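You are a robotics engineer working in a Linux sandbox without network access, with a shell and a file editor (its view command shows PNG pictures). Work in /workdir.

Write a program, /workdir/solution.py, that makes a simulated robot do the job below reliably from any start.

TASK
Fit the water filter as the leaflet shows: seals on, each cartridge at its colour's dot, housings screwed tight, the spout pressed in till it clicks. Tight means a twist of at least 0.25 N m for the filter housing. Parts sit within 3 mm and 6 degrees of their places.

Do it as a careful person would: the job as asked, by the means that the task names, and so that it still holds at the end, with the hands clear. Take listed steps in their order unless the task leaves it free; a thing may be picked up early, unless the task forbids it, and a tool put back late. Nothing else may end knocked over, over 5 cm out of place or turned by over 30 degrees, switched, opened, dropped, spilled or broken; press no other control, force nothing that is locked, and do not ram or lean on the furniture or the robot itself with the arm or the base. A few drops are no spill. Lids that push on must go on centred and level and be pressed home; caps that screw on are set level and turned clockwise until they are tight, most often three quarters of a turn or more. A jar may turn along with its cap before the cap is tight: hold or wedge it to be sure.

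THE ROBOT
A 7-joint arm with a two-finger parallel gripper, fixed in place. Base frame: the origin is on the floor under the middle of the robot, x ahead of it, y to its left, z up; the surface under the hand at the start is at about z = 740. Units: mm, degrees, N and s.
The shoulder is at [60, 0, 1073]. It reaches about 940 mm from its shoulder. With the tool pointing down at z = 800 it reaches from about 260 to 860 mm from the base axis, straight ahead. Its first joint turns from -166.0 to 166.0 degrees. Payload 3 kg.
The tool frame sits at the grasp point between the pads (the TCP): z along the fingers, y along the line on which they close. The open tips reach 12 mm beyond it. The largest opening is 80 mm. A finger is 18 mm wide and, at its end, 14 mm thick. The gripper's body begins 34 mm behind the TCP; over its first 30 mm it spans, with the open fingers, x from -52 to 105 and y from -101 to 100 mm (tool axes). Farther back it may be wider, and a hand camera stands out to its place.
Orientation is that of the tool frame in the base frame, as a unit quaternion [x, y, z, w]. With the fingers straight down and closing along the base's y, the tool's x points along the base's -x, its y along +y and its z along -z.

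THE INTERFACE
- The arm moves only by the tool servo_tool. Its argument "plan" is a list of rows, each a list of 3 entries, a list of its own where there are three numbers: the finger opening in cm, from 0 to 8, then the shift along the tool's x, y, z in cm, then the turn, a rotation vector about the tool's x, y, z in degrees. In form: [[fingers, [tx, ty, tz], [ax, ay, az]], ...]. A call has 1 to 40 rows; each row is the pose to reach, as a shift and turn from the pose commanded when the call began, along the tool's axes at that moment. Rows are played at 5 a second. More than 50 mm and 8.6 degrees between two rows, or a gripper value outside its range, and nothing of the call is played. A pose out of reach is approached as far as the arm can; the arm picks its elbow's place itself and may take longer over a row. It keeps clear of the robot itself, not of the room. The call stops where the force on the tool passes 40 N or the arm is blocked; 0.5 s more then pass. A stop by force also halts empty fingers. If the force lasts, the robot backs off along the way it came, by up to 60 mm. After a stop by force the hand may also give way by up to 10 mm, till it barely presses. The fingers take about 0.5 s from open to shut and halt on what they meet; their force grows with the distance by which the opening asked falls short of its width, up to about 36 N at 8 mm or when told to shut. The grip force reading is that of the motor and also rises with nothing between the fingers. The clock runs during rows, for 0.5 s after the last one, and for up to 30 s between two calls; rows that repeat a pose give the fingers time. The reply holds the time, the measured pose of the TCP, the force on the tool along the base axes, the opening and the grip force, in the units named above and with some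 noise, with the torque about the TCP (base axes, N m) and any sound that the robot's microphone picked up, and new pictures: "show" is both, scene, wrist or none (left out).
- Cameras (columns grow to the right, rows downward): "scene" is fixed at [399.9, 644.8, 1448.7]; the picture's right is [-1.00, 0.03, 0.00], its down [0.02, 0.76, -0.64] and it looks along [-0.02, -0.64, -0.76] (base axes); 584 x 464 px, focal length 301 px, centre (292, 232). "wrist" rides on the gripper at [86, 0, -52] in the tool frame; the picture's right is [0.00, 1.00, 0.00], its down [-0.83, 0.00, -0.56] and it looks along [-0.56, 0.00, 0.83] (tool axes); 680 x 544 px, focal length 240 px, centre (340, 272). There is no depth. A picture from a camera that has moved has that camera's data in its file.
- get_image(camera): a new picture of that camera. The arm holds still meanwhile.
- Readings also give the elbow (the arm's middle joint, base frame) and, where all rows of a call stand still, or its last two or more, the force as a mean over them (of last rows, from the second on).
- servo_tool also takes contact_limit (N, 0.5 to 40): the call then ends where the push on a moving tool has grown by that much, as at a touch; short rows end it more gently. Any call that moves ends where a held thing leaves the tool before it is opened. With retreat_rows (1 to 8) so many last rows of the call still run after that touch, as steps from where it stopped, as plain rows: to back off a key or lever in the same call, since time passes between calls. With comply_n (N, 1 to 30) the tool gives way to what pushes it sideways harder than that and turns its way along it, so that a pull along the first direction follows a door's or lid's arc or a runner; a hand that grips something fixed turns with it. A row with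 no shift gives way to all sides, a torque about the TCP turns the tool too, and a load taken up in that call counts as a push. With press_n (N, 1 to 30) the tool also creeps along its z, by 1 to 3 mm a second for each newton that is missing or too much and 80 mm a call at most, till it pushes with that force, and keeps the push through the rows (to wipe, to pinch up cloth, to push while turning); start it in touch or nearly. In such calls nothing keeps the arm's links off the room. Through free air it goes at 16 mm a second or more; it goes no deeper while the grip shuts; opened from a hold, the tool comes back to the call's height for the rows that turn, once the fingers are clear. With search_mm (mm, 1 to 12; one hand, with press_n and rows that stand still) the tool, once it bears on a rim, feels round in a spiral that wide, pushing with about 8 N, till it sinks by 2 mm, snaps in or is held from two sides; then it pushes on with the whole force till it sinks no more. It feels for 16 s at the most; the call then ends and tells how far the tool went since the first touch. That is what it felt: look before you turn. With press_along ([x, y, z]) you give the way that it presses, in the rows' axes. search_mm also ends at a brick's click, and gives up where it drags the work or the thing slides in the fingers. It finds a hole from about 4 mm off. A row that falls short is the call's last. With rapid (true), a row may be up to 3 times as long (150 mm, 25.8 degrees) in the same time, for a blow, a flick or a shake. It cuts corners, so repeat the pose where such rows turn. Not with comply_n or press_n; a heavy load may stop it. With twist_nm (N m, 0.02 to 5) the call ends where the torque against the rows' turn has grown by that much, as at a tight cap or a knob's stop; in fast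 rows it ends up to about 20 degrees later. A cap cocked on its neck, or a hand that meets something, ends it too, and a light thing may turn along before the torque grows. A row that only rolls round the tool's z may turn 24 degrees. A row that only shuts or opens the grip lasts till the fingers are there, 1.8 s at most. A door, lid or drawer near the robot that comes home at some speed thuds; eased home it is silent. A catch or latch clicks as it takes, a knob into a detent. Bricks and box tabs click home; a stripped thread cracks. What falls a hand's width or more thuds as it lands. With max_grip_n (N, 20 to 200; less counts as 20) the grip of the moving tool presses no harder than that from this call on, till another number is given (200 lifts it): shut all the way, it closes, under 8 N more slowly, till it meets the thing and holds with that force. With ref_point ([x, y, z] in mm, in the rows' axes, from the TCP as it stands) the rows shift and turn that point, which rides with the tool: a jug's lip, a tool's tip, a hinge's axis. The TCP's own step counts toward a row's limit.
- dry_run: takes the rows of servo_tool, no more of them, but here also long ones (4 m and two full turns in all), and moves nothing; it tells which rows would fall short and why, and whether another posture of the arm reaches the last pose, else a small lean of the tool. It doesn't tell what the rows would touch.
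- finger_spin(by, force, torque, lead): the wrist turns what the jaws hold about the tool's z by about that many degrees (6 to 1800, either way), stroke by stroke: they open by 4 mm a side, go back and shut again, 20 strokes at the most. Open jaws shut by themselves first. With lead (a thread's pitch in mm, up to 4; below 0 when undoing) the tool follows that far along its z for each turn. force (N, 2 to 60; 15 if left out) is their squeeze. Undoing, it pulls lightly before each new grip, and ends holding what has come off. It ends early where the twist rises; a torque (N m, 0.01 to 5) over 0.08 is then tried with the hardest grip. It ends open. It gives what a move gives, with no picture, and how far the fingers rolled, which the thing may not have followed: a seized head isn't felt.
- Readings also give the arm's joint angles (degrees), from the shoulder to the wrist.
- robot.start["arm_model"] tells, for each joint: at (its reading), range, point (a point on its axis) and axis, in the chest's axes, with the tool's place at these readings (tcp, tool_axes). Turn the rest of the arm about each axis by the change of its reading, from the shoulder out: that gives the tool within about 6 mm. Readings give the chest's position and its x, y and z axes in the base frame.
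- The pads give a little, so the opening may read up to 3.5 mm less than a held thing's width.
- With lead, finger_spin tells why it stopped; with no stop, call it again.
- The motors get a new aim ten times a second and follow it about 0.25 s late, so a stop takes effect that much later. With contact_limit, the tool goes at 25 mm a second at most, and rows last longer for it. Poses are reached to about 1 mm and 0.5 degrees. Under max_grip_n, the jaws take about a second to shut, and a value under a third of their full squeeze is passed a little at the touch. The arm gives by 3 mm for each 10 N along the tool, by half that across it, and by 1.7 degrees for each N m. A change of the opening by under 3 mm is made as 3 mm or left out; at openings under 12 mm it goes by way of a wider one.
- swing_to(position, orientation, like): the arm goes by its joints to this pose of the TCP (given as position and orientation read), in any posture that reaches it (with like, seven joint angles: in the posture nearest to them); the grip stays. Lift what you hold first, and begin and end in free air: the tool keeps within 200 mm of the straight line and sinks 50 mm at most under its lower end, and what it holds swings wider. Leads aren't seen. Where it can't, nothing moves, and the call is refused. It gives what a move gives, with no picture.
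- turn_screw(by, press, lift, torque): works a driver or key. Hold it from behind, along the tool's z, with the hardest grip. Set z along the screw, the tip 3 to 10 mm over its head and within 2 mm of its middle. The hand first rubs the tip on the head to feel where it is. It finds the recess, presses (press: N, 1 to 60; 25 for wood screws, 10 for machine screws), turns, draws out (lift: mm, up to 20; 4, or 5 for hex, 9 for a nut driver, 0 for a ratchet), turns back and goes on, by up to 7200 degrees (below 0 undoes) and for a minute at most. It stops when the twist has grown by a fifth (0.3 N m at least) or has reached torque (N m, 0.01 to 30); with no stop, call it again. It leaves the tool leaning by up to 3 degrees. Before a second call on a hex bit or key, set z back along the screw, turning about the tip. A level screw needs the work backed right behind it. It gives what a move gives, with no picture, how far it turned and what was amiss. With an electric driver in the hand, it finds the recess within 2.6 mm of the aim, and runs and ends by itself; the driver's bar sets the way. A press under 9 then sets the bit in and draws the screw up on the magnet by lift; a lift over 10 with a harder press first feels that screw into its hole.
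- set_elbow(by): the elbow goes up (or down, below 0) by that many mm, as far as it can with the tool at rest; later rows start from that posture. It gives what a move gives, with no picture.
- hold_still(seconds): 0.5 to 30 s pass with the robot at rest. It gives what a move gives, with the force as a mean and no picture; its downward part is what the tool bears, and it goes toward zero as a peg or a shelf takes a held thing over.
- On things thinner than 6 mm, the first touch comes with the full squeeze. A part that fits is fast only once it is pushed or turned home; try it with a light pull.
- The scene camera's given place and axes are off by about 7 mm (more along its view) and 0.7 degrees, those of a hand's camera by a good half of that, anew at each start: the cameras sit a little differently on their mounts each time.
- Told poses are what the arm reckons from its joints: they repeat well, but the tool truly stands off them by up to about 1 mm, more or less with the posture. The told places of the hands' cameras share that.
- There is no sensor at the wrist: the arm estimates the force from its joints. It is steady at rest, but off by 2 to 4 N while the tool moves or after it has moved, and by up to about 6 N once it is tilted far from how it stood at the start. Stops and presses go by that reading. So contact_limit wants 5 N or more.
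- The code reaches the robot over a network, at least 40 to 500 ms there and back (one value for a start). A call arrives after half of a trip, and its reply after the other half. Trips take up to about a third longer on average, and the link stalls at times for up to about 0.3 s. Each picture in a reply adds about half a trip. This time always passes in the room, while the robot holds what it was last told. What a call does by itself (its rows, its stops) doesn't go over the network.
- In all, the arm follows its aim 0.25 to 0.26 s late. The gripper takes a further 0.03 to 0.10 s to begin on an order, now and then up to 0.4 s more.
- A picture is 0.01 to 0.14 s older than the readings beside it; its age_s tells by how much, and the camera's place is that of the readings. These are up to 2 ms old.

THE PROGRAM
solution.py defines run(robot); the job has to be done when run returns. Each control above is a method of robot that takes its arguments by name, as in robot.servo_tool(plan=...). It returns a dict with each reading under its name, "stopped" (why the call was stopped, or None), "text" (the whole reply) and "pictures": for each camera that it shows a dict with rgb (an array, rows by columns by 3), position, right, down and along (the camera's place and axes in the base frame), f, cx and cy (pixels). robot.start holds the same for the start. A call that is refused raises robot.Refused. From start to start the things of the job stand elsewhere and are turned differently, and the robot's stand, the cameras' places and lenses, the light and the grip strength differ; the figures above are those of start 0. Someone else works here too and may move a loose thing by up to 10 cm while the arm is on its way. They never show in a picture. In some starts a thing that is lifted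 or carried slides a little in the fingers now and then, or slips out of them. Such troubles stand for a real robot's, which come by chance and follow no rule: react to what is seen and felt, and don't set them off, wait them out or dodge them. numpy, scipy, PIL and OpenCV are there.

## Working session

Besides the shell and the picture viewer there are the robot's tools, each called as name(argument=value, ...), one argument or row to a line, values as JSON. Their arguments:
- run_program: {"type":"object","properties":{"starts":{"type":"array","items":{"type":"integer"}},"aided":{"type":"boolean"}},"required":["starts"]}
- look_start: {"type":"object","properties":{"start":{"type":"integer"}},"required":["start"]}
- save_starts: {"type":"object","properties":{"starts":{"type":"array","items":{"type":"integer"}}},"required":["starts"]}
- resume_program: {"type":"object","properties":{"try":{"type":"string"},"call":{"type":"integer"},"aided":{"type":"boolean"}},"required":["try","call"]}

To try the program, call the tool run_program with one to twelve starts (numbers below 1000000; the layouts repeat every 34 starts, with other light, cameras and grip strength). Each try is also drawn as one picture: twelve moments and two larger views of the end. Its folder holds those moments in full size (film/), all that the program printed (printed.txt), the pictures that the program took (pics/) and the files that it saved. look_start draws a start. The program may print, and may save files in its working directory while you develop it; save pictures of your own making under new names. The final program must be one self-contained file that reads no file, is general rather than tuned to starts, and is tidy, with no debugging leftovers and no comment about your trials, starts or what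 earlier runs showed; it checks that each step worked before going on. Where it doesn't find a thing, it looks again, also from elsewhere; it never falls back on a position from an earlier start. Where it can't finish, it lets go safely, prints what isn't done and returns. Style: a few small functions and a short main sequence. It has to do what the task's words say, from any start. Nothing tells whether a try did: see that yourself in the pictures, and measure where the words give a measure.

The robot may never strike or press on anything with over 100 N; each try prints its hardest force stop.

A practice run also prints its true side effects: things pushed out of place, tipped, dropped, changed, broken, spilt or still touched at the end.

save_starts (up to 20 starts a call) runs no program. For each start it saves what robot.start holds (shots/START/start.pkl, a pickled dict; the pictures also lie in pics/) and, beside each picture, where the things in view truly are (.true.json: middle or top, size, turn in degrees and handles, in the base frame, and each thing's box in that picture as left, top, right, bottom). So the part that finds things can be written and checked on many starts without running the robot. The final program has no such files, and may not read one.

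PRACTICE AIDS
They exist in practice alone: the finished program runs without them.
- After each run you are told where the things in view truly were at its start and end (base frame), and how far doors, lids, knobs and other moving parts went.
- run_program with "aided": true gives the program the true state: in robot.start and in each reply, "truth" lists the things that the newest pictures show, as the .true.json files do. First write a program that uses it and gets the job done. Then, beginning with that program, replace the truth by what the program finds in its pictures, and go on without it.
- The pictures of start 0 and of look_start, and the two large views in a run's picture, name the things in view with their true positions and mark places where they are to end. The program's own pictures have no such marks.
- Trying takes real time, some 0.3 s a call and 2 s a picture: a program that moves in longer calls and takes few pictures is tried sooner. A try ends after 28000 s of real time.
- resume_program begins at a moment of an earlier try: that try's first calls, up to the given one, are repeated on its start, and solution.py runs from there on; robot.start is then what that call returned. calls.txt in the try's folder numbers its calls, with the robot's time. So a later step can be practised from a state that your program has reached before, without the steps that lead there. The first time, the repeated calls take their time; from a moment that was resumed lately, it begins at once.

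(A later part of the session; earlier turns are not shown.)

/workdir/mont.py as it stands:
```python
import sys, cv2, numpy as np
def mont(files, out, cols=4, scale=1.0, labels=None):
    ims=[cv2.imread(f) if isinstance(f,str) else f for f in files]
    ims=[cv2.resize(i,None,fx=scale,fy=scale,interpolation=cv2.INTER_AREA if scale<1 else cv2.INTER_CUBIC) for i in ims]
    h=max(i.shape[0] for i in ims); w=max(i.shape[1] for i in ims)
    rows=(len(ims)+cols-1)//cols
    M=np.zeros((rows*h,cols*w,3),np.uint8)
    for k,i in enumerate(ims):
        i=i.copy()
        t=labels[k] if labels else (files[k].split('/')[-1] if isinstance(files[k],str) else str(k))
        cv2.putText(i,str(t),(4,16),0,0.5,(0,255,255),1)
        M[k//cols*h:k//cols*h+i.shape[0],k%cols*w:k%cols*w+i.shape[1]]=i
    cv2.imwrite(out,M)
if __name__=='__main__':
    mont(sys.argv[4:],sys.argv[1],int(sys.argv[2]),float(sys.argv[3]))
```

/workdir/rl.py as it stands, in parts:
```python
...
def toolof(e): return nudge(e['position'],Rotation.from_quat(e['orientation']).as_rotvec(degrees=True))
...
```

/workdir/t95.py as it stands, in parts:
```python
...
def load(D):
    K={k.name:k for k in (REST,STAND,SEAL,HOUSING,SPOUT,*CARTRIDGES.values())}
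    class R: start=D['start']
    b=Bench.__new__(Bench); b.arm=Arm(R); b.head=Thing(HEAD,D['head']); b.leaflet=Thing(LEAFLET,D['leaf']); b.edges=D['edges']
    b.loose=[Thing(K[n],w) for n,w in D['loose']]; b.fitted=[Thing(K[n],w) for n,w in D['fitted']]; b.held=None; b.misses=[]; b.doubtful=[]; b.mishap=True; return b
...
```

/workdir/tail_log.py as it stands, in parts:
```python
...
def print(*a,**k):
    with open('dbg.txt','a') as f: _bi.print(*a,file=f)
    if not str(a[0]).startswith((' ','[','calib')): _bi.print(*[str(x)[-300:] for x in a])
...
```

View /workdir/m.png

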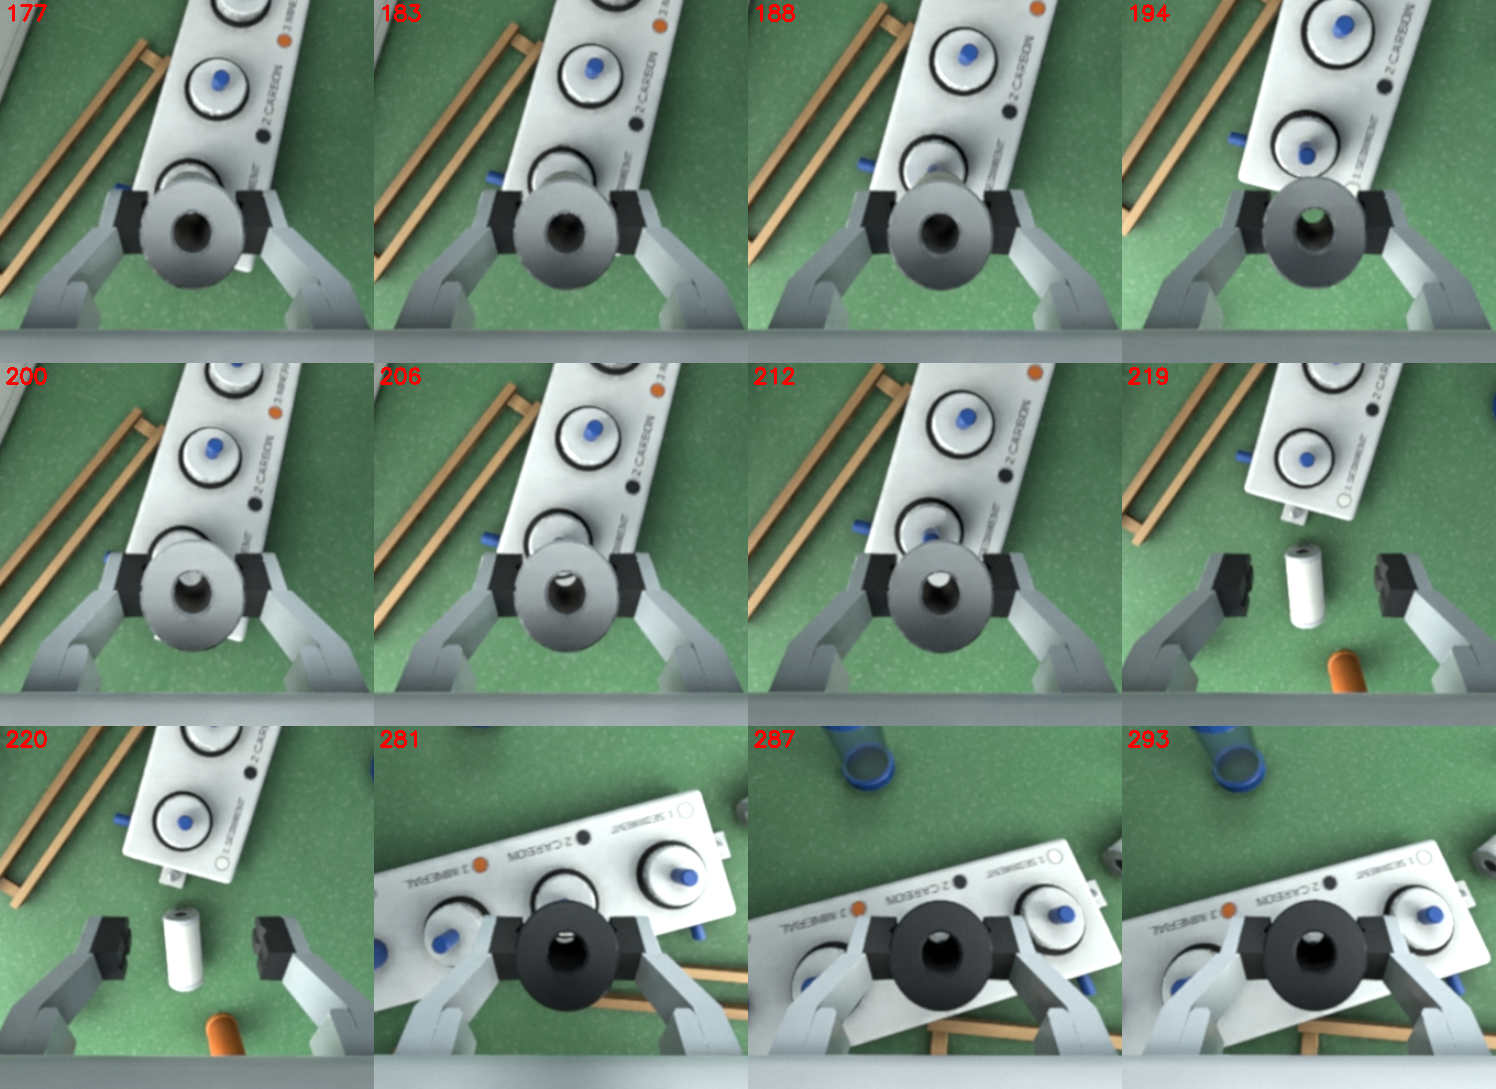

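```bash
cd /workdir; export OMP_NUM_THREADS=1 OPENBLAS_NUM_THREADS=1; cat > t101.py <<'E'
from rl import *
L=pickle.load(open('runs/040_start285/log.pkl','rb'))
for n in list(range(160,178))+list(range(266,282))+list(range(336,348)):
    e=L['log'][n-1]; t=toolof(e)
    print(n, np.round(e['position']), 'z',t[:3,2].round(2),'x',t[:3,0].round(2), 'J',np.round(e['joint angles']).astype(int), 'el',np.round(e['elbow']).astype(int), 'F',np.round(e['force']).astype(int), e['width'], (e['stopped'] or '')[:50])
E
timeout 550 python t101.py; ls runs/040_start285/film; cat src/b_shapes.py
```

```text
160 [ 693. -108.  961.] z [-0.21  0.79 -0.58] x [ 0.15 -0.56 -0.82] J [ -46   50   36   76   20   91 -124] el [ 291 -173 1226] F [-2  0 -2] 79.6 
161 [602. 646. 960.] z [ 0.61  0.36 -0.71] x [0.61 0.36 0.71] J [  57   48  -11   79  -35   14 -127] el [ 229  233 1226] F [2 0 0] 79.6 
162 [602. 645. 853.] z [ 0.61  0.36 -0.71] x [0.61 0.36 0.71] J [  59   60  -16   74  -37    7 -119] el [ 240  257 1164] F [2 0 0] 79.6 
163 [602. 645. 853.] z [ 0.61  0.36 -0.71] x [0.61 0.36 0.71] J [  59   60  -16   74  -37    7 -119] el [ 240  257 1165] F [2 0 0] 79.6 
164 [621. 659. 832.] z [ 0.61  0.35 -0.71] x [0.62 0.35 0.7 ] J [  56   67  -12   63  -35   11 -122] el [ 256  257 1123] F [2 0 1] 61.6 
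165 [621. 659. 832.] z [ 0.62  0.34 -0.71] x [0.62 0.35 0.7 ] J [  56   67  -13   63  -35   11 -122] el [ 254  258 1123] F [2 0 1] 61.6 
166 [620. 659. 833.] z [ 0.62  0.35 -0.7 ] x [0.62 0.34 0.71] J [  56   67  -13   64  -35   10 -121] el [ 254  258 1124] F [2 0 1] 61.6 
167 [621. 658. 831.] z [ 0.62  0.35 -0.7 ] x [0.61 0.35 0.71] J [  57   67  -14   64  -36   10 -121] el [ 254  258 1123] F [2 0 0] 61.6 
168 [648. 673. 800.] z [ 0.61  0.34 -0.71] x [0.62 0.35 0.7 ] J [  51   82   -7   39  -31   20 -131] el [ 270  247 1034] F [ 2 -2  1] 61.6 
169 [648. 674. 800.] z [ 0.61  0.35 -0.71] x [0.62 0.35 0.7 ] J [  51   83   -6   38  -30   20 -132] el [ 270  246 1030] F [ 2 -2  1] 61.6 
170 [649. 673. 800.] z [ 0.62  0.35 -0.7 ] x [0.61 0.35 0.71] J [  51   83   -7   38  -31   19 -131] el [ 270  246 1031] F [ 2 -2  1] 61.6 
171 [648. 674. 800.] z [ 0.61  0.34 -0.71] x [0.62 0.35 0.7 ] J [  51   83   -6   38  -31   20 -132] el [ 270  247 1029] F [ 1 -2  0] 61.6 
172 [648. 674. 800.] z [ 0.62  0.34 -0.71] x [0.62 0.35 0.71] J [  51   83   -6   38  -31   20 -131] el [ 270  247 1029] F [ 1 -2  0] 34.3 
173 [646. 560. 805.] z [ 0.62  0.35 -0.71] x [0.61 0.35 0.71] J [  57   62  -22   81  -37   -5 -118] el [ 259  246 1155] F [1 0 0] 34.3 
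174 [646. 559. 838.] z [ 0.61  0.35 -0.71] x [0.62 0.35 0.7 ] J [  55   57  -20   84  -39   -3 -120] el [ 258  236 1182] F [ 0 -1 -1] 34.3 
175 [668. 439. 868.] z [ 0.42 -0.41 -0.81] x [ 0.61 -0.53  0.59] J [ 62  54 -28  77 -18  53 -83] el [ 233  246 1201] F [ 1  1 -1] 34.3 
176 [637. 374. 881.] z [ 0.19 -0.68 -0.71] x [ 0.18 -0.69  0.7 ] J [ 66  57 -34  73 -12  77 -60] el [ 226  256 1189] F [1 0 2] 34.3 
177 [637. 374. 880.] z [ 0.19 -0.68 -0.71] x [ 0.18 -0.69  0.71] J [ 66  57 -34  73 -12  77 -60] el [ 226  256 1189] F [1 0 1] 34.3 
266 [668. 561. 859.] z [ 0.47  0.4  -0.79] x [0.6  0.51 0.62] J [  44   55   -2   81   -3    6 -175] el [ 283  210 1188] F [1 0 0] 79.8 
267 [682. 569. 831.] z [ 0.51  0.52 -0.68] x [0.38 0.57 0.73] J [  38   63    5   76  -10   -6 -185] el [ 308  200 1143] F [1 0 0] 61.9 
268 [682. 569. 830.] z [ 0.51  0.52 -0.68] x [0.39 0.56 0.73] J [  38   63    5   76  -10   -6 -184] el [ 308  201 1143] F [1 0 0] 61.9 
269 [682. 569. 831.] z [ 0.51  0.52 -0.68] x [0.38 0.57 0.73] J [  38   63    5   76  -10   -6 -184] el [ 308  200 1143] F [ 0  0 -1] 61.9 
270 [682. 570. 830.] z [ 0.51  0.52 -0.68] x [0.39 0.56 0.73] J [  38   63    5   76  -10   -6 -184] el [ 308  201 1143] F [ 0  0 -1] 61.9 
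271 [705. 594. 800.] z [ 0.52  0.52 -0.68] x [0.38 0.57 0.73] J [  38   75    7   57  -11    0 -186] el [ 312  207 1074] F [ 1  0 -1] 61.9 
272 [705. 594. 800.] z [ 0.52  0.53 -0.68] x [0.39 0.56 0.73] J [  38   75    7   57  -10    0 -185] el [ 312  208 1074] F [1 0 0] 61.9 
273 [705. 593. 801.] z [ 0.52  0.52 -0.68] x [0.39 0.57 0.72] J [  38   75    6   58  -11    1 -185] el [ 311  208 1076] F [1 0 0] 61.9 
274 [705. 593. 799.] z [ 0.51  0.52 -0.68] x [0.39 0.57 0.73] J [  37   75    8   58  -11    1 -186] el [ 313  206 1075] F [1 1 0] 61.9 
275 [705. 593. 800.] z [ 0.51  0.53 -0.68] x [0.39 0.57 0.73] J [  37   75    8   58  -11    1 -186] el [ 313  206 1075] F [0 0 0] 33.8 
276 [683. 550. 806.] z [ 0.51  0.53 -0.68] x [0.39 0.57 0.73] J [  35   65    7   78  -13   -9 -184] el [ 318  191 1134] F [ 1  0 -1] 33.8 
277 [683. 551. 839.] z [ 0.51  0.53 -0.68] x [0.39 0.57 0.73] J [  34   60    7   81  -14   -8 -183] el [ 314  186 1160] F [ 1 -1  0] 33.8 
278 [713. 457. 892.] z [ 0.22  0.3  -0.93] x [ 0.84 -0.55  0.02] J [  38   47   -4   80   19   32 -126] el [ 291  172 1226] F [ 1  0 -2] 33.8 
279 [688. 362. 889.] z [-0.22  0.19 -0.96] x [-0.51 -0.86 -0.05] J [ 38  49 -18  73  31  70 -48] el [ 303  160 1221] F [ 0  1 -2] 33.8 
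280 [636. 289. 882.] z [-0.6   0.16 -0.79] x [-0.76  0.21  0.62] J [ 36  54 -26  68  38  98  22] el [ 322  147 1200] F [-1  0 -2] 33.8 
281 [636. 289. 882.] z [-0.6   0.16 -0.79] x [-0.76  0.21  0.62] J [ 36  54 -26  68  38  98  22] el [ 322  148 1200] F [-2  0 -2] 33.8 
336 [638. 286. 881.] z [-0.8   0.21 -0.56] x [-0.55  0.15  0.83] J [  7  79  33  29   2 121  44] el [ 376   84 1067] F [-2  0 -2] 33.8 
337 [638. 285. 900.] z [-0.8   0.21 -0.56] x [-0.55  0.14  0.83] J [  6  76  34  32   3 121  45] el [ 377   78 1085] F [-2  1 -2] 33.8 
338 [729. 355. 843.] z [-0.21  0.18 -0.96] x [-0.55 -0.83 -0.04] J [  3  67  40  58 -23  71 -24] el [ 372   71 1138] F [ 0  1 -3] 33.8 
339 [776. 442. 871.] z [ 0.28  0.27 -0.92] x [ 0.59 -0.8  -0.05] J [  7  68  41  61 -44  42 -78] el [ 367   93 1135] F [ 0  0 -2] 33.8 
340 [744. 551. 842.] z [ 0.59  0.53 -0.6 ] x [0.65 0.12 0.75] J [  18   78   31   53  -79    6 -115] el [ 355  140 1069] F [ 2 -1 -1] 33.8 
341 [701. 589. 854.] z [ 0.61  0.68 -0.41] x [0.2  0.38 0.9 ] J [  34   85    4   24 -122  -13  -72] el [ 324  184 1017] F [ 0 -1 -1] 33.8 stopped in row 9: the arm was blocked (forearm on 
342 [706. 587. 836.] z [ 0.62  0.68 -0.4 ] x [0.19 0.37 0.91] J [  31   89   12   24 -115  -10  -90] el [323 178 999] F [ 0 -1 -2] 33.8 stopped in row 2: the arm was blocked (forearm on 
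343 [707. 586. 837.] z [ 0.62  0.67 -0.4 ] x [0.19 0.37 0.91] J [  31   89   12   24 -115  -10  -90] el [ 324  178 1000] F [ 1  0 -1] 49.9 
344 [710. 585. 842.] z [ 0.63  0.67 -0.4 ] x [0.18 0.37 0.91] J [  23   87   36   32 -136   -4  -92] el [ 335  169 1022] F [ 0 -1 -1] 49.9 stopped in row 1: the arm was blocked (forearm on 
345 [711. 585. 842.] z [ 0.62  0.67 -0.4 ] x [0.18 0.37 0.91] J [  23   87   36   32 -136   -4  -92] el [ 335  169 1022] F [ 0 -1 -1] 49.9 
346 [711. 585. 842.] z [ 0.63  0.67 -0.4 ] x [0.18 0.37 0.91] J [  23   87   36   32 -136   -4  -92] el [ 335  169 1022] F [ 0 -1 -1] 49.9 
347 [711. 585. 842.] z [ 0.63  0.67 -0.4 ] x [0.18 0.37 0.91] J [  23   87   36   32 -136   -4  -92] el [ 335  169 1022] F [ 0 -1 -1] 65.8 
00_0s.png
01_38s.png
02_118s.png
03_165s.png
04_265s.png
05_378s.png
06_616s.png
07_870s.png
08_1075s.png
09_1255s.png
10_1560s.png
11_1788s.png
# ---------------------------------------------------------------- what the things are like

def rod(radius, bottom, top, where=np.eye(4)):
    """Points on the side of a cylinder round the z axis of a pose."""
    angles = np.linspace(0, 2 * np.pi, 32 if radius > 8 else 16, endpoint=False)
    levels = np.linspace(bottom, top, int(np.ceil((top - bottom) / 8)) + 1)
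    return apply(where, [(radius * np.cos(a), radius * np.sin(a), z) for z in levels for a in angles])


def bevelled(radius, bottom, top, low=1, high=1):
    """Points on a cylinder whose lower and upper edges are bevelled."""
    ends = rod(radius - low, bottom, bottom), rod(radius - high, top, top)
    return np.vstack([ends[0], rod(radius, bottom + low, top - high), ends[1]])


def block(low, high, step=8):
    """Points that fill a box."""
    return np.array(list(product(*(np.linspace(a, b, int(np.ceil((b - a) / step)) + 1) for a, b in zip(low, high)))))


def tube(radius, line):
    """Short rods along a line in the x-z plane."""
    return [rod(radius, 0, norm(b - a), pose(a, 0, bearing((b - a)[[2, 0]]))) for a, b in zip(line, line[1:])]


def stances(height, lean=0, spins=(0,)):
    """The ways in which a thing may rest on the table."""
    return [pose((0, 0, height), spin, lean) for spin in spins]


def propped(level, low, high):
    """The ways in which a cartridge or a housing may lie on other things, by the height of its middle in each."""
    around = range(0, 360, 15)
    return stances(level, 90, range(0, 180, 10)) + stances(low, 75, around) + stances(high, 55, around)


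def grips(level, tilts):
    """Poses of the tool across a round part's axis, in the part's frame."""
    tilts = sorted({*tilts, *np.negative(tilts)})
    return [downward((0, 0, level), spin, tilt) for spin in range(0, 360, 15) for tilt in tilts]


def wall_grip(side, spin, tilt, level):
    """A pose of the tool astride a seal's wall. Turned off the seal's y axis, the inner finger doesn't wedge in it."""
    return pose(spin=side) @ pose((0, 24.5, 0), spin) @ downward((-tilt / 10, 0, level), 0, tilt)


@dataclass(eq=False)
class Kind:
    name: str
    pieces: list          # convex clouds of points, each with the tint that it shows against its background
    probes: list          # points that should (weight above 0) or should not show a tint
    stances: list         # in which it rests on the table, the upright one first
    count: int = 1
    askew: list = ()      # stances in which it may lie on other things after a fall
    perched: list = ()    # stances in which it may stand on the head after a fall
    grips: list = ()      # poses of the tool, in the part's frame
    holds: list = ()      # poses on its thin wall or tube, with x along it, where it can be pinched as it lies
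    opening: float = 0    # of the fingers round it
    widths: tuple = ()    # between which it reads in the grip
    squeeze: float = 0
    rise: float = LIFT    # how far above its seat it is free
    slack: float = 3      # how far short of its seat it may stop and yet be in


@dataclass(eq=False)
class Thing:
    kind: Kind
    pose: np.ndarray

    def points(self):
        return apply(self.pose, np.vstack([points for points, _ in self.kind.pieces]))


PINS = [pose((along, 0, 0)) for along in (-85, 0, 85)]
SOCKET = pose((155, 0, 0))
DOT = (-27.1, -45.4, 30)
HEAD = Kind(
    "filter head",
    [(np.vstack([block((-129 + inset, -60 + inset, z), (189 - inset, 44 - inset, z))
                 for inset, z in ((1.2, 1.2), (0, 4), (0, 26), (1.2, 28.8), (4, 30))]), "plain"),
     (rod(5, 0, 19, pose((-99.5, 44, 15), 90, 90)), "plain"), (rod(11.8, 30, 50, SOCKET), "blue")]
    + [(rod(21.5, 30, 46, pin), "plain") for pin in PINS]
    + [(np.vstack([rod(5.9, 46, 64.5, pin), rod(4.4, 66, 66, pin)]), "blue") for pin in PINS],
    [(block((-115, -50, 28), (175, 34, 28), 42), "white", 1),
     (block((-115, -74, 0), (175, -74, 0), 30), "plain", -1),
     (block((-150, -40, 0), (-150, 30, 0), 70), "plain", -.3),
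     (apply(SOCKET, [(0, 0, 40), (0, 0, 48)]), "blue", .5),
     (block((-85, 0, 56), (85, 0, 56), 85), "blue", .5)],
    stances(0, 0, range(0, 360, 6)))

SLOPE = pose(spin=90, lean=36)
LEAFLET = Kind(
    "leaflet",
    [(apply(SLOPE, block((0, -215, 0), (0, 215, 330), 12)), "plain")],
    [(apply(SLOPE, block((0, -200, 8), (0, 200, 88), 80)), "plain", 1),
     (apply(SLOPE, block((0, -222, 8), (0, 222, 8), 500)), "plain", -.3),
     (block((-200, -8, 0), (200, -8, 0), 40), "plain", -.7)],
    stances(0, 0, range(-20, 21, 2)))

REST = Kind(
    "seal rest",
    [(block((-125, y - 4, 0), (125, y + 4, 12)), "orange") for y in (-15, 15)],
    [(block((-120, -15, 8), (120, 15, 8), 30), "orange", 1),
     (block((-120, -30, 8), (120, 30, 8), 60), "orange", -1),
     (block((-134, -15, 8), (134, 15, 8), 300), "orange", -.2)],
    stances(0, 0, range(0, 180, 3)))

STAND = Kind(
    "spout stand",
    [(rod(35, 3, 6), "orange"), (rod(13, 6, 28), "orange")],
    [(rod(27, 4, 4), "orange", 1), (rod(44, 4, 4), "orange", -1)],
    stances(0))

SEAL = Kind(
    "seal",
    [(bevelled(27, -2, 2), "dark")],
    [(rod(25, 0, 0), "dark", 1), (rod(17, 0, 0), "dark", -.5), (rod(33, 0, 0), "dark", -.5)],
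    stances(2) + stances(14) + stances(27, 90, range(0, 180, 15)), count=3,
    askew=[stance for lift, lean in product((2, 8, 14, 32, 46), range(0, 91, 15)) if lift < 14 or lean < 50
           for stance in stances(lift + 25 * np.sin(np.radians(lean)), lean, range(0, 360, 15 + 345 * (lean == 0)))],
    grips=[wall_grip(side, spin, 0, 10.5) for side in np.arange(11, 360, 22.5) for spin in (0, 180)]
    + [wall_grip(-8 * sense * np.cos(np.radians(spin)), spin, sense * tilt, level)
       for spin in (0, 180) for sense in (-1, 1) for tilt, level in ((10, 9.5), (15, 9), (25, 10.3))],
    holds=[pose(spin=side) @ nudge((0, 25, 0)) for side in range(0, 360, 15)],
    opening=20, widths=(3, 8), squeeze=20, rise=48)

CARTRIDGES = {tint: Kind(
    tint + " cartridge",
    [(points, "plain")
     for points in (bevelled(17.4, -35, -30, 1.2, 0), rod(16.8, -30, 30), bevelled(17.4, 30, 35, 0, 1.2))],
    [(rod(8, -28, 20)[::3], tint, 1), (block((0, 0, -48), (0, 0, 48), 96), tint, -.3)]
    + [(rod(28, -20, 20)[::5], beside, -.35) for beside in (tint, "plain")],
    stances(35) + stances(17.5, 90, range(0, 180, 10)),
    askew=propped(47.5, 24, 36),
    perched=stances(65) + stances(93, 18, range(0, 360, 30)),
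    grips=grips(25, (0, 15, 30, 38, 45, 53, 70, 90)) + grips(-25, (90, 110, 135)),
    opening=62, widths=(32, 36), squeeze=20) for tint in ("white", "black", "orange")}

HOUSING = Kind(
    "housing",
    [(bevelled(27.9, -50, -36), "blue"), (rod(24.7, -36, 34), "plain"), (bevelled(26.1, 34, 50, 1, 1.9), "blue")],
    [(np.vstack([rod(24, -43, -43), rod(24, 43, 43)]), "blue", 1),
     (np.vstack([rod(38, -43, -43), rod(38, 43, 43)]), "blue", -.5),
     (rod(8, -10, 10), "blue", -.5)],
    stances(50) + stances(27.2, 91.1, range(0, 180, 10)), count=3,
    askew=propped(57, 38, 52),
    perched=stances(80),
    grips=grips(39, (0, 15, 30, 45, 55, 75, 90)) + grips(0, [90]) + grips(-43, (90, 105, 120, 135)),
    opening=78, widths=(47, 58), squeeze=200, rise=90)

CANS = (HOUSING, *CARTRIDGES.values())

NECK = np.array([(0, 0, 112), (4, 0, 121), (12, 0, 131.5), (21, 0, 136.5), (31, 0, 137),
                 (41, 0, 137), (52, 0, 132), (61, 0, 119), (61, 0, 97)])
NECK_FROM_ABOVE = [(block((12, y - 1, 135), (56, y + 1, 135), 4), tint, weight)
                   for y, weight in ((0, .5), (-8, -.25), (8, -.25)) for tint in ("grey", "chrome")]
SPOUT_LINE = np.vstack([block((0, 0, 5), (0, 0, 100), 16), NECK])
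SPOUT = Kind(
    "spout",
    [(points, "plain") for points in [rod(5, 0, 20), rod(9, 20, 50), rod(4, 50, 112)] + tube(4, NECK)],
    [(SPOUT_LINE, "chrome", 1),
     (np.vstack([(SPOUT_LINE - (30, 0, 70)) * (width, 1, height) + (30, 0, 70)
                 for width, height in ((.5, .8), (1.5, 1.2))]), "chrome", -1)],
    stances(7, 1.3)
    + [stance @ pose(spin=face) for stance in stances(11.6, 93, range(0, 360, 4)) for face in (90, -90)],
    askew=[stance @ pose(spin=face + roll) for face, roll in product((90, -90), range(-45, 46, 15))
           for lean, lift in [(93, 8), *product((75, 90, 105), (20, 35))]
           for stance in stances(lift - 80 * np.cos(np.radians(lean)), lean, range(0, 360, 6))],
    grips=[downward((12, 0, 129), spin, tilt) for spin in (0, 180) for tilt in (-10, 0, 10)]
    + [nudge((30, 0, 137), (roll, 0, 0)) @ downward((0, 0, 0), spin, tilt)
       for spin in (0, 180) for tilt in (-20, 0, 20) for roll in (-20, 20)]
    + [pose((0, 0, 95), spin) @ downward((np.copysign(9, -tilt), 0, 0), 0, tilt)
       for spin in (90, -90) for tilt in (-55, -45, 45, 55)],
    holds=[pose((0, 0, level), lean=90) for level in range(62, 111, 12)]
    + [pose((a + b) / 2, 0, -bearing((b - a)[[0, 2]])) for a, b in zip(NECK[1:], NECK[2:])],
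    opening=24, widths=(6, 11), squeeze=200, slack=12)
```

```bash
cd /workdir; cat src/e_find.py; sed -n '/^def refine/,$p' src/c_see.py; cat plan.py
```

```text
# ---------------------------------------------------------------- finding things

def refine(views, kind, guess, spread, **options):
    """The pose near the guess, moved along the base's axes, that suits the pictures best, and how well."""
    def moved(numbers):
        return nudge(guess[:3, 3] + numbers[:3], numbers[3:]) @ nudge(-guess[:3, 3]) @ guess

    numbers, support = fit(views, kind, lambda x, view: inv(view.camera) @ moved(x), np.array(spread), **options)
    return moved(numbers), support


def locate(views, kind, guess, **options):
    """The same for a loose thing, which may be the other way round or, if nothing else suits, lean on something."""
    lies = 45 < lean_of(guess) < 135
    turned = pose(guess[:3, 3], bearing(-guess[:3, 2]), lean_of(guess)) if lies else guess @ pose(lean=180)
    spin = 0 if kind is SEAL and lean_of(guess) < 5 else 20
    where, support = guess, -1
    for reaches, lead in ((6, 3, 2, 1.5), 0), ((20, 14, 9, 6, 3, 2, 1.5), .1):
        for start in [guess, turned] if kind is HOUSING else [guess]:
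            flat, better = refine(views, kind, start, (20, 20, 0, 0, 0, spin), reaches=reaches, **options)
            if better > support + lead:
                where, support = flat, better
    if support < (.6 if kind in CANS else .85) and kind.grips:
        leaning, better = refine(views, kind, where, (20, 20, 10, 15, 15, spin), **options)
        if better > support + .12 and Thing(kind, leaning).points()[:, 2].min() > TABLE - 3:
            where, support = leaning, better
    return pose(where[:3, 3], bearing(where[:3, 2]), lean_of(where)) if lies and kind in CANS else where, support


def on_table(where):
    return pose((*where[:2, 3], TABLE), bearing(where[:3, 0]))


def spot_head(arm):
    """The head's rough pose, looked for from ever more directions."""
    ahead = arm.bearing(arm.tool)
    for radius, aside in product((460, 580), (0, 40, -40, 80, -80, 120, -120)):
        direction = np.clip(ahead + aside, -150, 150)
        view = arm.look_from(downward(arm.polar(direction, radius, TABLE + 300), direction))
        for _, guess in search([view], HEAD, on_table(arm.tool), 560, most=2):
            head, support = refine([view], HEAD, guess, (20, 20, 4, .5, .5, 10))
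            if support > .6:
                return on_table(head)
    raise Trouble("the filter head was not found")


def circle(arm, head):
    """Close views from all sides of the head."""
    stops = (-30, 200, -90), (-30, 160, 0), (90, 200, 0), (90, 200, 90), (0, 160, 180), (90, 200, 180)
    return [arm.look_from(downward(apply(head, (along, 0, height)), arm.bearing(head) + spin))
            for along, height, spin in stops]


def sweep(arm, head, shift=0):
    """Views of the whole table, from the far side and from the near side."""
    ahead = arm.bearing(head) + shift
    far = [downward(arm.polar(ahead + aside, 700, TABLE + 290), ahead + aside + 180, -18) for aside in (28, 0, -34)]
    near = [downward(arm.polar(ahead + aside, 470, TABLE + 290), ahead + aside) for aside in (-34, 0, 24)]
    return [arm.look_from(goal) for goal in far + near]


def calibrate(arm, views, rough):
    """The head's exact pose. Finds, along with it, how the camera truly sits on the hand."""
    def head(numbers):
        return rough @ pose((*numbers[:2], 0), numbers[2])

    numbers, support = fit(views, HEAD, lambda x, view: inv(view.told @ nudge(x[3:6], x[6:])) @ head(x),
                           np.array([20, 20, 5, 8, 8, 8, 1, 1, 1]), (14, 9, 5, 3, 2, 1.5))
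    print('calib', numbers.round(2), round(support, 2))  # DEV
    if support < .6:
        raise Trouble("the filter head could not be measured")
    arm.mount = nudge(numbers[3:6], numbers[6:])
    for view in views:
        view.remount(arm.mount)
    return head(numbers)


def read_dots(views, head):
    """The colours of the dots, pin by pin."""
    dots = np.array([[apply(head @ pin, DOT) for pin in PINS]])
    shown = {tint: blend(views, tint, dots)[0] for tint in CARTRIDGES}
    return max(permutations(CARTRIDGES), key=lambda order: sum(shown[tint][k] for k, tint in enumerate(order)))


def table_edges(views, head):
    """The green table's outline, as rows (a, b, c) for which a x + b y + c is the distance beyond an edge."""
    cells = apply(head, grid(720))
    green = cv2.erode((blend(views, "plain", cells, 1) < .4).astype(np.uint8), np.ones((5, 5)))
    labels = cv2.connectedComponents(green)[1]
    return ConvexHull(cells[labels == np.bincount(labels[labels > 0]).argmax(), :2]).equations


def look_down(arm, spot):
    """A view from straight above a spot on the table."""
    camera = downward(spot + (0, 0, 300), bearing(spot - arm.shoulder) + 180, -18)
    arm.hover(arm.aloft(camera @ nudge(-CAMERA)))
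    return arm.look()


def look_into(arm, holder):
    """The pose of a spout that is upright in the stand or in the head's socket, and whether there is one."""
    seat, tint = (SPOUT.stances[0], "orange") if holder.kind is STAND else (raised(SOCKET, 30), "blue")
    views = [look_down(arm, on_table(holder.pose @ seat)[:3, 3])]
    if holder.kind is STAND:
        holder.pose = locate(views, STAND, holder.pose)[0]
    where = max(spun(holder.pose @ seat, 1), key=lambda way: likeness(views, NECK_FROM_ABOVE, way))
    bare_mouth = likeness(views, [(rod(7.5, 21, 21), tint, 1)], where)
    print('   spout in', holder.kind.name, round(likeness(views, NECK_FROM_ABOVE, where), 2), round(bare_mouth, 2), TRUTH(arm, SPOUT, where))  # DEV
    return where, likeness(views, NECK_FROM_ABOVE, where) > .2 and bare_mouth < .35


class Bench:
    """What is on the table."""

    def __init__(self, arm):
        self.arm = arm
        rough = spot_head(arm)
        close, wide = circle(arm, rough), sweep(arm, rough)
        self.head = Thing(HEAD, calibrate(arm, close + wide, rough))
        self.dots = read_dots(close, self.head.pose)
        self.edges = table_edges(wide, self.head.pose)
        self.fitted, self.loose, self.held, self.origin = [], [], None, None
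        self.mishap = False     # whether anything has failed
        self.misses = []        # the tool's poses in failed grips
        self.doubtful = []      # parts that a failed try may have left at their seats
        self.update(wide)

    def inset(self, points):
        """How far points lie within the table's edges."""
        return -(points[..., :2] @ self.edges[:, :2].T + self.edges[:, 2]).max(-1)

    def is_clear(self, points):
        """Whether points lie over the table and beside the leaflet."""
        to_leaflet = apply(inv(self.leaflet.pose), points)
        return (self.inset(points) > 12) & ((abs(to_leaflet[..., 0]) > 220) | (to_leaflet[..., 1] < -5))

    def is_over_head(self, points):
        return (abs(apply(inv(self.head.pose), points)[..., :2] - (30, -8)) < (165, 58)).all(-1)

    def is_open(self, points):
        return self.is_clear(points) & ~self.is_over_head(points)

    def on_pin(self, where):
        return lean_of(where) < 30 and any(norm((inv(self.head.pose @ pin) @ where)[:2, 3]) < 7 for pin in PINS)

    def on_rest(self, seal):
        """The rest on which a seal lies flat, or None."""
        return next((rest for rest in self.of(REST) if lean_of(seal.pose) < 5
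                     and (abs((inv(rest.pose) @ seal.pose)[:3, 3] - (0, 0, 14)) < (120, 8, 2.5)).all()), None)

    def find(self, kind, wide, close):
        """The loose things of a kind: on the open table in the wide views, anyhow near the head in the close ones."""
        wanted, matches, found = kind.count - sum(thing.kind is kind for thing in self.fitted), [], []
        head = self.head.pose
        searches = [(wide, head, 640, self.is_open, [way for way in kind.stances if is_upright(way)]),
                    (wide, head, 640, self.is_open, [way for way in kind.stances if not is_upright(way)]),
                    (close, head @ nudge((40, 50, 0)), 280, self.is_clear, [*kind.stances, *kind.askew]),
                    (close, head, 200, self.is_over_head, kind.perched)]
        for views, origin, reach, allowed, ways in searches:
            if not (wanted and views and ways):
                continue
            for score, guess in search(views, kind, origin, reach, allowed, kind.count + 3, ways):
                faint = kind is SPOUT or views is close and kind in CARTRIDGES.values()
                where, support = locate(views, kind, guess, any_edge=.3 * faint)
                print('   cand', kind.name, where[:3, 3], round(lean_of(where)), round(score, 2), round(support, 2)) if VERBOSE else 0  # DEV
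                if support > .35 and score * support > .09 and not self.on_pin(where):
                    matches.append((score * support, where))
        for _, where in sorted(matches, key=lambda match: -match[0]):
            if all(distance(where, other.pose) > (18 if kind is SEAL else 30) for other in found):
                found.append(Thing(kind, where))
        return found[:wanted]

    def look_over(self, shift=0):
        self.arm.opening = 80
        self.arm.rise()
        wide = sweep(self.arm, self.head.pose, shift)
        spots = (-160, -40, 0), (0, -40, 0), (160, -40, 0), (160, 150, 0), (0, 150, 0), (-160, 150, 0)
        self.update(wide, [look_down(self.arm, spot) for spot in apply(self.head.pose, spots) if self.mishap])

    def update(self, wide, close=()):
        self.leaflet = Thing(LEAFLET, next(search(wide, LEAFLET, self.head.pose @ nudge((0, 240, 0)), 160))[1])
        self.loose = [thing for kind in (REST, STAND, SEAL, *CANS) for thing in self.find(kind, wide, close)]
        upright = [look_into(self.arm, holder) for holder in self.of(STAND) + [self.head] * self.mishap]
        self.loose += [Thing(SPOUT, where) for where, seen in upright if seen] or self.find(SPOUT, wide, close)
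        print('   loose', [(t.kind.name[:3], *apply(inv(self.head.pose), t.pose[:3, 3]).round().astype(int).tolist(), round(lean_of(t.pose))) for t in self.loose])  # DEV
        for seal in self.of(SEAL):
            rest = self.on_rest(seal)
            if rest:
                along = (inv(rest.pose) @ seal.pose)[0, 3]
                seal.pose = pose((*seal.pose[:2, 3], TABLE + 14), bearing(rest.pose[:3, 0]) + np.copysign(90, along))

    def of(self, kind):
        return [thing for thing in self.loose if thing.kind is kind]

    def things(self, but=None):
        everything = [self.head, self.leaflet] + self.fitted + self.doubtful + self.loose
        return [thing for thing in everything if thing is not but]


"""dev: dry planning on all layouts.  plan.py steps [starts]"""
from rl import *
import io,contextlib
from functools import partial
LAY=pickle.load(open('lay.pkl','rb')); KINDS={k.name:k for k in (REST,STAND,SEAL,HOUSING,SPOUT,*CARTRIDGES.values())}
def bench_of(i):
    D=LAY[i]; b=Bench.__new__(Bench); b.head=Thing(HEAD,D['head']); b.leaflet=Thing(LEAFLET,D['leaflet']); b.dots=('white','black','orange'); b.edges=D['edges']
    b.fitted=[]; b.held=None; b.mishap=False; b.misses=[]; b.doubtful=[]; b.loose=[Thing(KINDS[n],w.copy()) for n,w in D['things']]
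    for rest, seal in product(b.of(REST), b.of(SEAL)):
        seal.pose = pose(seal.pose[:3, 3], bearing(rest.pose[:3, 0]) + np.copysign(90, (inv(rest.pose) @ seal.pose)[0, 3]))
    class R: start=D['start']
    b.arm=Arm(R); return b
import re
def dry(i,which):
    b=bench_of(i); t0=time.time(); out=['%d'%i]; G=globals(); f=io.StringIO()
    def take_(bench,part,grip):
        choose(bench,part,part.pose,[GOAL[0]]) if 0 else 0
        out.append(f.getvalue().splitlines()[-1].split('choose ')[1]); bench.loose.remove(part); return True
    def push_(bench,parts):
        ways=[(w,part) for part in parts if not is_upright(part.pose) for w in pushes(bench,part)]
        if ways:
            (c,a,z),part=min(ways,key=lambda w:w[0][0]); part.pose=nudge((z-a)[:3,3]*60/66)@part.pose
            out.append('PUSH %d h%d t%d'%(c,a[2,3]-TABLE,180-lean_of(a)))
        return bool(ways)
    B=bring.__globals__; B.update(take=take_,lower=lambda *a:0,release=lambda *a:0,push_clear=push_)
    with contextlib.redirect_stdout(f):
      for k,st in enumerate(steps(b)):
        todo=[(kk,s) for p,kk,s in st]; n=0
        while todo and n<5:
            n+=1; kind,seat=todo.pop(0)
            if str(k) not in which: b.loose.remove(b.of(kind)[0]); b.fitted.append(Thing(kind,seat)); continue
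            goals=[seat] if kind is SPOUT else spun(raised(seat,{SEAL:17,HOUSING:6}.get(kind,0)))
            try:
                if k==1 and n==1: bring(b,HOUSING)
                bring(b,kind,goals); b.fitted.append(Thing(kind,seat))
            except Trouble as t: out.append('!!'+str(t)[:16]); todo.append((kind,seat))
    return re.sub(r' \d+/\d+/\d+ \d+/\d+/\d+','',' |'.join(out))+' %.0fs'%(time.time()-t0)
if __name__=='__main__':
    from multiprocessing import Pool
    ids=[int(a) for a in sys.argv[2:]] or range(34)
    with Pool(2) as p:
        for o in p.imap(partial(dry,which=sys.argv[1]),ids): print(o,flush=True)
```

```bash
cd /workdir; cat src/a_geo.py; cat build.sh final.sh sub.py; sed -n '1,/^def refine/p' src/c_see.py
```

```text
"""Fits the water filter: seals, cartridges, housings, spout.

Lengths are in mm and angles in degrees. A pose is a 4x4 matrix in the base frame.
"""
from contextlib import suppress
from dataclasses import dataclass
from functools import lru_cache
from itertools import pairwise, permutations, product

import cv2
import numpy as np
from scipy.ndimage import gaussian_filter1d, minimum_filter1d
from scipy.spatial import ConvexHull, cKDTree
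from scipy.spatial.distance import cdist
from scipy.spatial.transform import Rotation

inv, norm = np.linalg.inv, np.linalg.norm

VERBOSE = False  # DEV
TABLE = 740                             # height of the table
CLEAR = TABLE + 220                     # a height at which the empty hand passes over all things
REACH = 780                             # from the shoulder's axis, up to which a part can be taken as it lies
LIFT = 35                               # how far a part is lifted off the table
BACK = 75                               # how far the hand stands back to look at a part
CAMERA = np.array([86, 0, -52])         # the wrist camera's place in the tool's frame
CELL = 4                                # of the grids in which things are searched for
ATTEMPTS = (0, 0, 8, -8, 16, -16) * 2   # by how much the views of the table are turned in each try at a step


class Trouble(Exception):
    """A step did not work."""


# ---------------------------------------------------------------- poses

def nudge(shift=(0, 0, 0), turn=(0, 0, 0)):
    """The pose made of a shift and a rotation vector."""
    result = np.eye(4)
    result[:3, :3] = cv2.Rodrigues(np.radians(np.array(turn, float)))[0]
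    result[:3, 3] = shift
    return result


def pose(place=(0, 0, 0), spin=0, lean=0):
    """The pose that is spun about z, then leant about its own y."""
    return nudge(place, (0, 0, spin)) @ nudge(turn=(0, lean, 0))


def downward(place, spin, tilt=0):
    """A tool pose that points down; a tilt below 0 lifts the camera's side."""
    return pose(place, spin, 180 - tilt)


def raised(where, height):
    return nudge((0, 0, height)) @ where


def spun(where, step=15):
    return [nudge(where[:3, 3], (0, 0, spin)) @ nudge(-where[:3, 3]) @ where for spin in range(0, 360, step)]


def backed(tool, distance):
    return tool @ nudge((0, 0, -distance))


def turn_of(where):
    return Rotation.from_matrix(where[:3, :3]).as_rotvec(degrees=True)


def apply(where, points):
    return np.asarray(points) @ where[:3, :3].T + where[:3, 3]


def distance(a, b):
    return norm(a[:3, 3] - b[:3, 3])


def bearing(vector):
    return np.degrees(np.arctan2(vector[1], vector[0]))


def lean_of(where):
    """The angle between a pose's z and the vertical."""
    return np.degrees(np.arccos(np.clip(where[2, 2], -1, 1)))


def is_upright(where):
    return lean_of(where) < 45


def between(a, b, step=40, turn=7.5):
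    """Poses on the straight way from a to b, with b and without a."""
    way = inv(a) @ b
    shift, rotation = way[:3, 3], turn_of(way)
    rows = int(max(norm(shift) / step, norm(rotation) / turn)) + 1
    return [a @ nudge(shift * k / rows, rotation * k / rows) for k in range(1, rows + 1)]


def through(stops, *steps):
    """The same from stop to stop."""
    return [row for a, b in pairwise(stops) for row in between(a, b, *steps)]


#!/bin/bash
# build.sh [experiment files]
cd /workdir; cat src/*.py "$@" tail_log.py > solution.py; python -m py_compile solution.py
#!/bin/bash
# the tidy program, without the lines for development
cd /workdir; cat src/[a-g]_*.py | grep -v '# DEV' | python -c "
import sys,re
s=sys.stdin.read().rstrip()+'\n'
sys.stdout.write(re.sub(r'\n{4,}','\n\n\n',s))" > solution.py; python -m py_compile solution.py
def sub(f,a,b):
    f='/workdir/src/'+f; s=open(f).read(); assert s.count(a)==1,(f,a,s.count(a)); open(f,'w').write(s.replace(a,b))
def swap(f,a,b,new):
    "replace from the text a up to (not including) the text b"
    f='/workdir/src/'+f; s=open(f).read(); i=s.index(a); j=s.index(b,i+1) if b else len(s); open(f,'w').write(s[:i]+new+s[j:])
# ---------------------------------------------------------------- seeing

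def ramp(value, zero, one):
    return np.clip((value - zero) / (one - zero), 0, 1)


def tints_of(rgb):
    """How far each pixel shows each tint, with the green table as the measure of the light."""
    red, green, blue = cv2.split(rgb)
    table = rgb[(green > 1.15 * np.maximum(red, blue)) & (green > 20)]
    light = np.median(table, 0) / (.68, 1, .75) if len(table) > 2000 else np.full(3, 110)
    red, green, blue = cv2.split(cv2.GaussianBlur(rgb, (0, 0), .6) / light.astype(np.float32))
    level = (red + green + blue) / 3 + .03
    tints = {"plain": ramp((green - np.maximum(red, blue)) / level, .22, .1),
             "blue": ramp((blue - green) / level, .1, .5),
             "orange": ramp((red - green) / level, .05, .3)}
    grey = tints["plain"] * (1 - tints["blue"]) * (1 - tints["orange"])
    black, value = grey * ramp(level, .6, .35), cv2.GaussianBlur(rgb.max(2), (0, 0), .6) + 3
    thin = ramp(value / cv2.morphologyEx(value, cv2.MORPH_CLOSE, np.ones((7, 7))), .8, .55)
    streaks = grey * ramp(cv2.erode(value, np.ones((5, 5))) / cv2.dilate(value, np.ones((5, 5))), .85, .65)
    chrome = cv2.morphologyEx(streaks, cv2.MORPH_OPEN, cv2.getStructuringElement(cv2.MORPH_ELLIPSE, (5, 5)))
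    return {**tints, "grey": grey, "black": black, "white": grey * ramp(level, .55, .8),
            "dark": np.maximum(black, thin), "chrome": chrome}


def sample(image, pixels):
    pixels = (pixels - .5).astype(np.float32)
    return cv2.remap(image, pixels[..., 0], pixels[..., 1], cv2.INTER_LINEAR)


def hand_boxes(opening):
    """Boxes, as low and high corner in the tool's frame, that hold the fingers, the palm and the camera."""
    gap = opening / 2
    finger = np.array([((-9, gap, -6), (9, gap + 14, 12)), ((-11, gap, -34), (11, gap + 27, -6))])
    return np.vstack([finger, np.sort(finger * (1, -1, 1), 1),
                      [((-32, -102, -105), (32, 102, -34)), ((-52, -45, -200), (50, 45, -40))],
                      [((30, -25, -110), (110, 25, -38))]])


class View:
    """A picture from the wrist camera."""

    def __init__(self, picture, tool, opening, mount):
        self.rgb = picture["rgb"].astype(np.float32)
        self.tints = tints_of(self.rgb)
        self.tool = tool
        self.told = nudge(picture["position"], turn_of(np.array([picture[k] for k in ("right", "down", "along")]).T))
        self.focal, self.centre = picture["f"], np.array([picture["cx"], picture["cy"]])
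        self.opening = opening
        self.remount(mount)

    def remount(self, mount):
        """Takes in how the camera truly sits on the hand, and marks the pixels that the hand leaves free."""
        self.camera = self.told @ mount
        self.free = np.zeros(self.rgb.shape[:2], np.float32)
        self.free[4:-4, 4:-4] = 1
        for low, high in hand_boxes(self.opening)[:5]:
            corners = apply(inv(self.camera) @ self.tool, block(low - 2, high + 2, 1000))
            cv2.fillConvexPoly(self.free, cv2.convexHull(self.pixels(corners).astype(np.int32)), 0)

    def pixels(self, points):
        """Where points, given in the camera's frame, lie in the picture."""
        return points[..., :2] / np.maximum(points[..., 2:], 1) * self.focal + self.centre


def blend(views, tint, points, unseen=0):
    """The mean of a tint at a grid of points, over the views that see them."""
    total, count = .05 * unseen, .05
    for view in views:
        pixels = view.pixels(apply(inv(view.camera), points))
        seen = sample(view.free, pixels)
        total, count = total + seen * sample(view.tints[tint], pixels), count + seen
    return total / count


def likeness(views, probes, where):
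    """How well probes suit the views at a pose."""
    return sum(weight * blend(views, tint, apply(where, points)[None]).mean() for points, tint, weight in probes)


def grid(reach, height=0):
    ticks = np.arange(-reach, reach + 1, CELL)
    return np.stack(np.meshgrid(ticks, ticks, [height], indexing="ij"), -1)[:, :, 0]


def search(views, kind, origin, reach, allowed=None, most=1, ways=None):
    """Scores and poses, best first, at which a kind's probes suit the views, within reach of a pose on the table."""
    rim = int(max(norm(points, axis=1).max() for points, _, _ in kind.probes) / CELL) + 2
    layer = lru_cache(None)(lambda tint, z: blend(views, tint, apply(origin, grid(reach + rim * CELL, z))))
    cells, ways = grid(reach), ways or kind.stances
    size = len(cells)
    best, which = np.full((size, size), -9, np.float32), np.zeros((size, size), int)
    for number, stance in enumerate(ways):
        score = np.zeros_like(best)
        for points, tint, weight in kind.probes:
            for i, j, k in np.round(apply(stance, points) / (CELL, CELL, 2)).astype(int) + (rim, rim, 0):
                score += weight / len(points) * layer(tint, 2 * k)[i:i + size, j:j + size]
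        which[score > best] = number
        best = np.maximum(best, score)
    if allowed:
        middles = np.array([apply(stance, kind.probes[0][0].mean(0)) for stance in ways])
        best[~allowed(apply(origin, cells + middles[which]))] = -9
    for _ in range(most):
        i, j = np.unravel_index(best.argmax(), best.shape)
        yield best[i, j], origin @ nudge(cells[i, j]) @ ways[which[i, j]]
        cv2.circle(best, (int(j), int(i)), {SEAL: 16, SPOUT: 48}.get(kind, 24) // CELL, -9, -1)


def outline(pixels):
    """Spots round a cloud of pixels: the two points that each lies between, their shares, the outward normal."""
    ends = cv2.convexHull(pixels.astype(np.float32), returnPoints=False).ravel()
    ends = np.column_stack([ends, np.roll(ends, -1)])
    sides = pixels[ends[:, 1]] - pixels[ends[:, 0]]
    lengths = norm(sides, axis=1) + 1e-9
    reached = np.cumsum(lengths)
    count = int(np.clip(reached[-1] / 3, 12, 120))
    marks = (np.arange(count) + .5) * reached[-1] / count
    side = np.searchsorted(reached, marks)
    share = (reached[side] - marks) / lengths[side]
    return ends[side], np.column_stack([share, 1 - share])[..., None], sides[side, ::-1] * (1, -1) / lengths[side, None]


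def silhouette(view, kind, relative):
    """The outline of a shape at a pose in the camera's frame, as far as it shows: ends, shares, normals and tints."""
    clouds = [(points, view.pixels(apply(relative, points)), tint) for points, tint in kind.pieces]
    inside = {tint: np.zeros_like(view.free) for _, tint in kind.pieces}
    for _, pixels, tint in clouds:
        for covered in {tint, "plain"} & set(inside):
            cv2.fillConvexPoly(inside[covered], cv2.convexHull(pixels.astype(np.int32)), 1)
    found = []
    for points, pixels, tint in clouds:
        ends, shares, normals = outline(pixels)
        spots = (pixels[ends] * shares).sum(1)[None]
        seen = ((sample(view.free, spots) > .99) & (sample(inside[tint], spots + 2.5 * normals) < .5))[0]
        found.append((points[ends][seen], shares[seen], normals[seen], np.full(seen.sum(), tint)))
    return [np.concatenate(column) for column in zip(*found)]


def edge_offsets(view, spots, normals, tints, reach, any_edge):
    """How far along its normal from each spot the picture has an edge, best one where the tint ends; nan for none."""
    steps = np.arange(-reach - 3, reach + 3.1, .5)
    line = spots[:, None] + normals[:, None] * steps[:, None]
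    slope = norm(gaussian_filter1d(sample(view.rgb, line), 1.2, 1, 1), axis=2)
    shown = sum(sample(view.tints[tint], line) * (tints == tint)[:, None] for tint in set(tints))
    before, peak, after = slope[:, 5:-7], slope[:, 6:-6], slope[:, 7:-5]
    drop = shown[:, 2:-10] - shown[:, 10:-2] + any_edge * ramp(peak, 0, 8)
    merit = ((peak >= before) & (peak > after) & (drop > .25)) * drop * np.sqrt(peak)
    best = np.arange(len(spots)), merit.argmax(1)
    fine = (before - after)[best] / (2 * (before - 2 * peak + after)[best] - 1e-9)
    return np.where(merit[best] > 0, steps[6:-6][best[1]] + fine / 2, np.nan)


def match_edges(view, kind, relative, reach, any_edge=0):
    """Pairs the shape's outline with edges in the picture."""
    ends, shares, normals, tints = silhouette(view, kind, relative)
    spots = (view.pixels(apply(relative, ends)) * shares).sum(1)
    offsets = edge_offsets(view, spots, normals, tints, reach, any_edge) if len(spots) else np.zeros(0)
    return ends, shares, normals, spots + normals * offsets[:, None]


def fit(views, kind, relative, spread, reaches=(6, 3, 2, 1.5), any_edge=0):
    """The numbers, about as large as spread, for which relative(numbers, view) lays the shape on the edges.

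    Also gives the share of the outline that then lies on an edge.
    """
    def misses(units):
        return np.concatenate([
            (((view.pixels(apply(relative(units * spread, view), ends)) * shares).sum(1) - edges) * normals).sum(1)
            for view, (ends, shares, normals, edges) in zip(views, pairs)])

    units, unit = np.zeros(len(spread)), np.eye(len(spread))
    for reach in reaches:
        pairs = [match_edges(view, kind, relative(units * spread, view), reach, any_edge) for view in views]
        for _ in range(4):
            left = np.nan_to_num(misses(units))
            slopes = np.array([np.nan_to_num(misses(units + 1e-3 * change)) - left for change in unit]) / 1e-3
            weighted = slopes / (max(.4, reach / 4) ** 2 + left ** 2)
            units = units - np.linalg.solve(weighted @ slopes.T + 5 * unit, weighted @ left + 5 * units)
    left = np.abs(misses(units))
    return units * spread, np.sum(left < 1) / max(len(left), 30)
```

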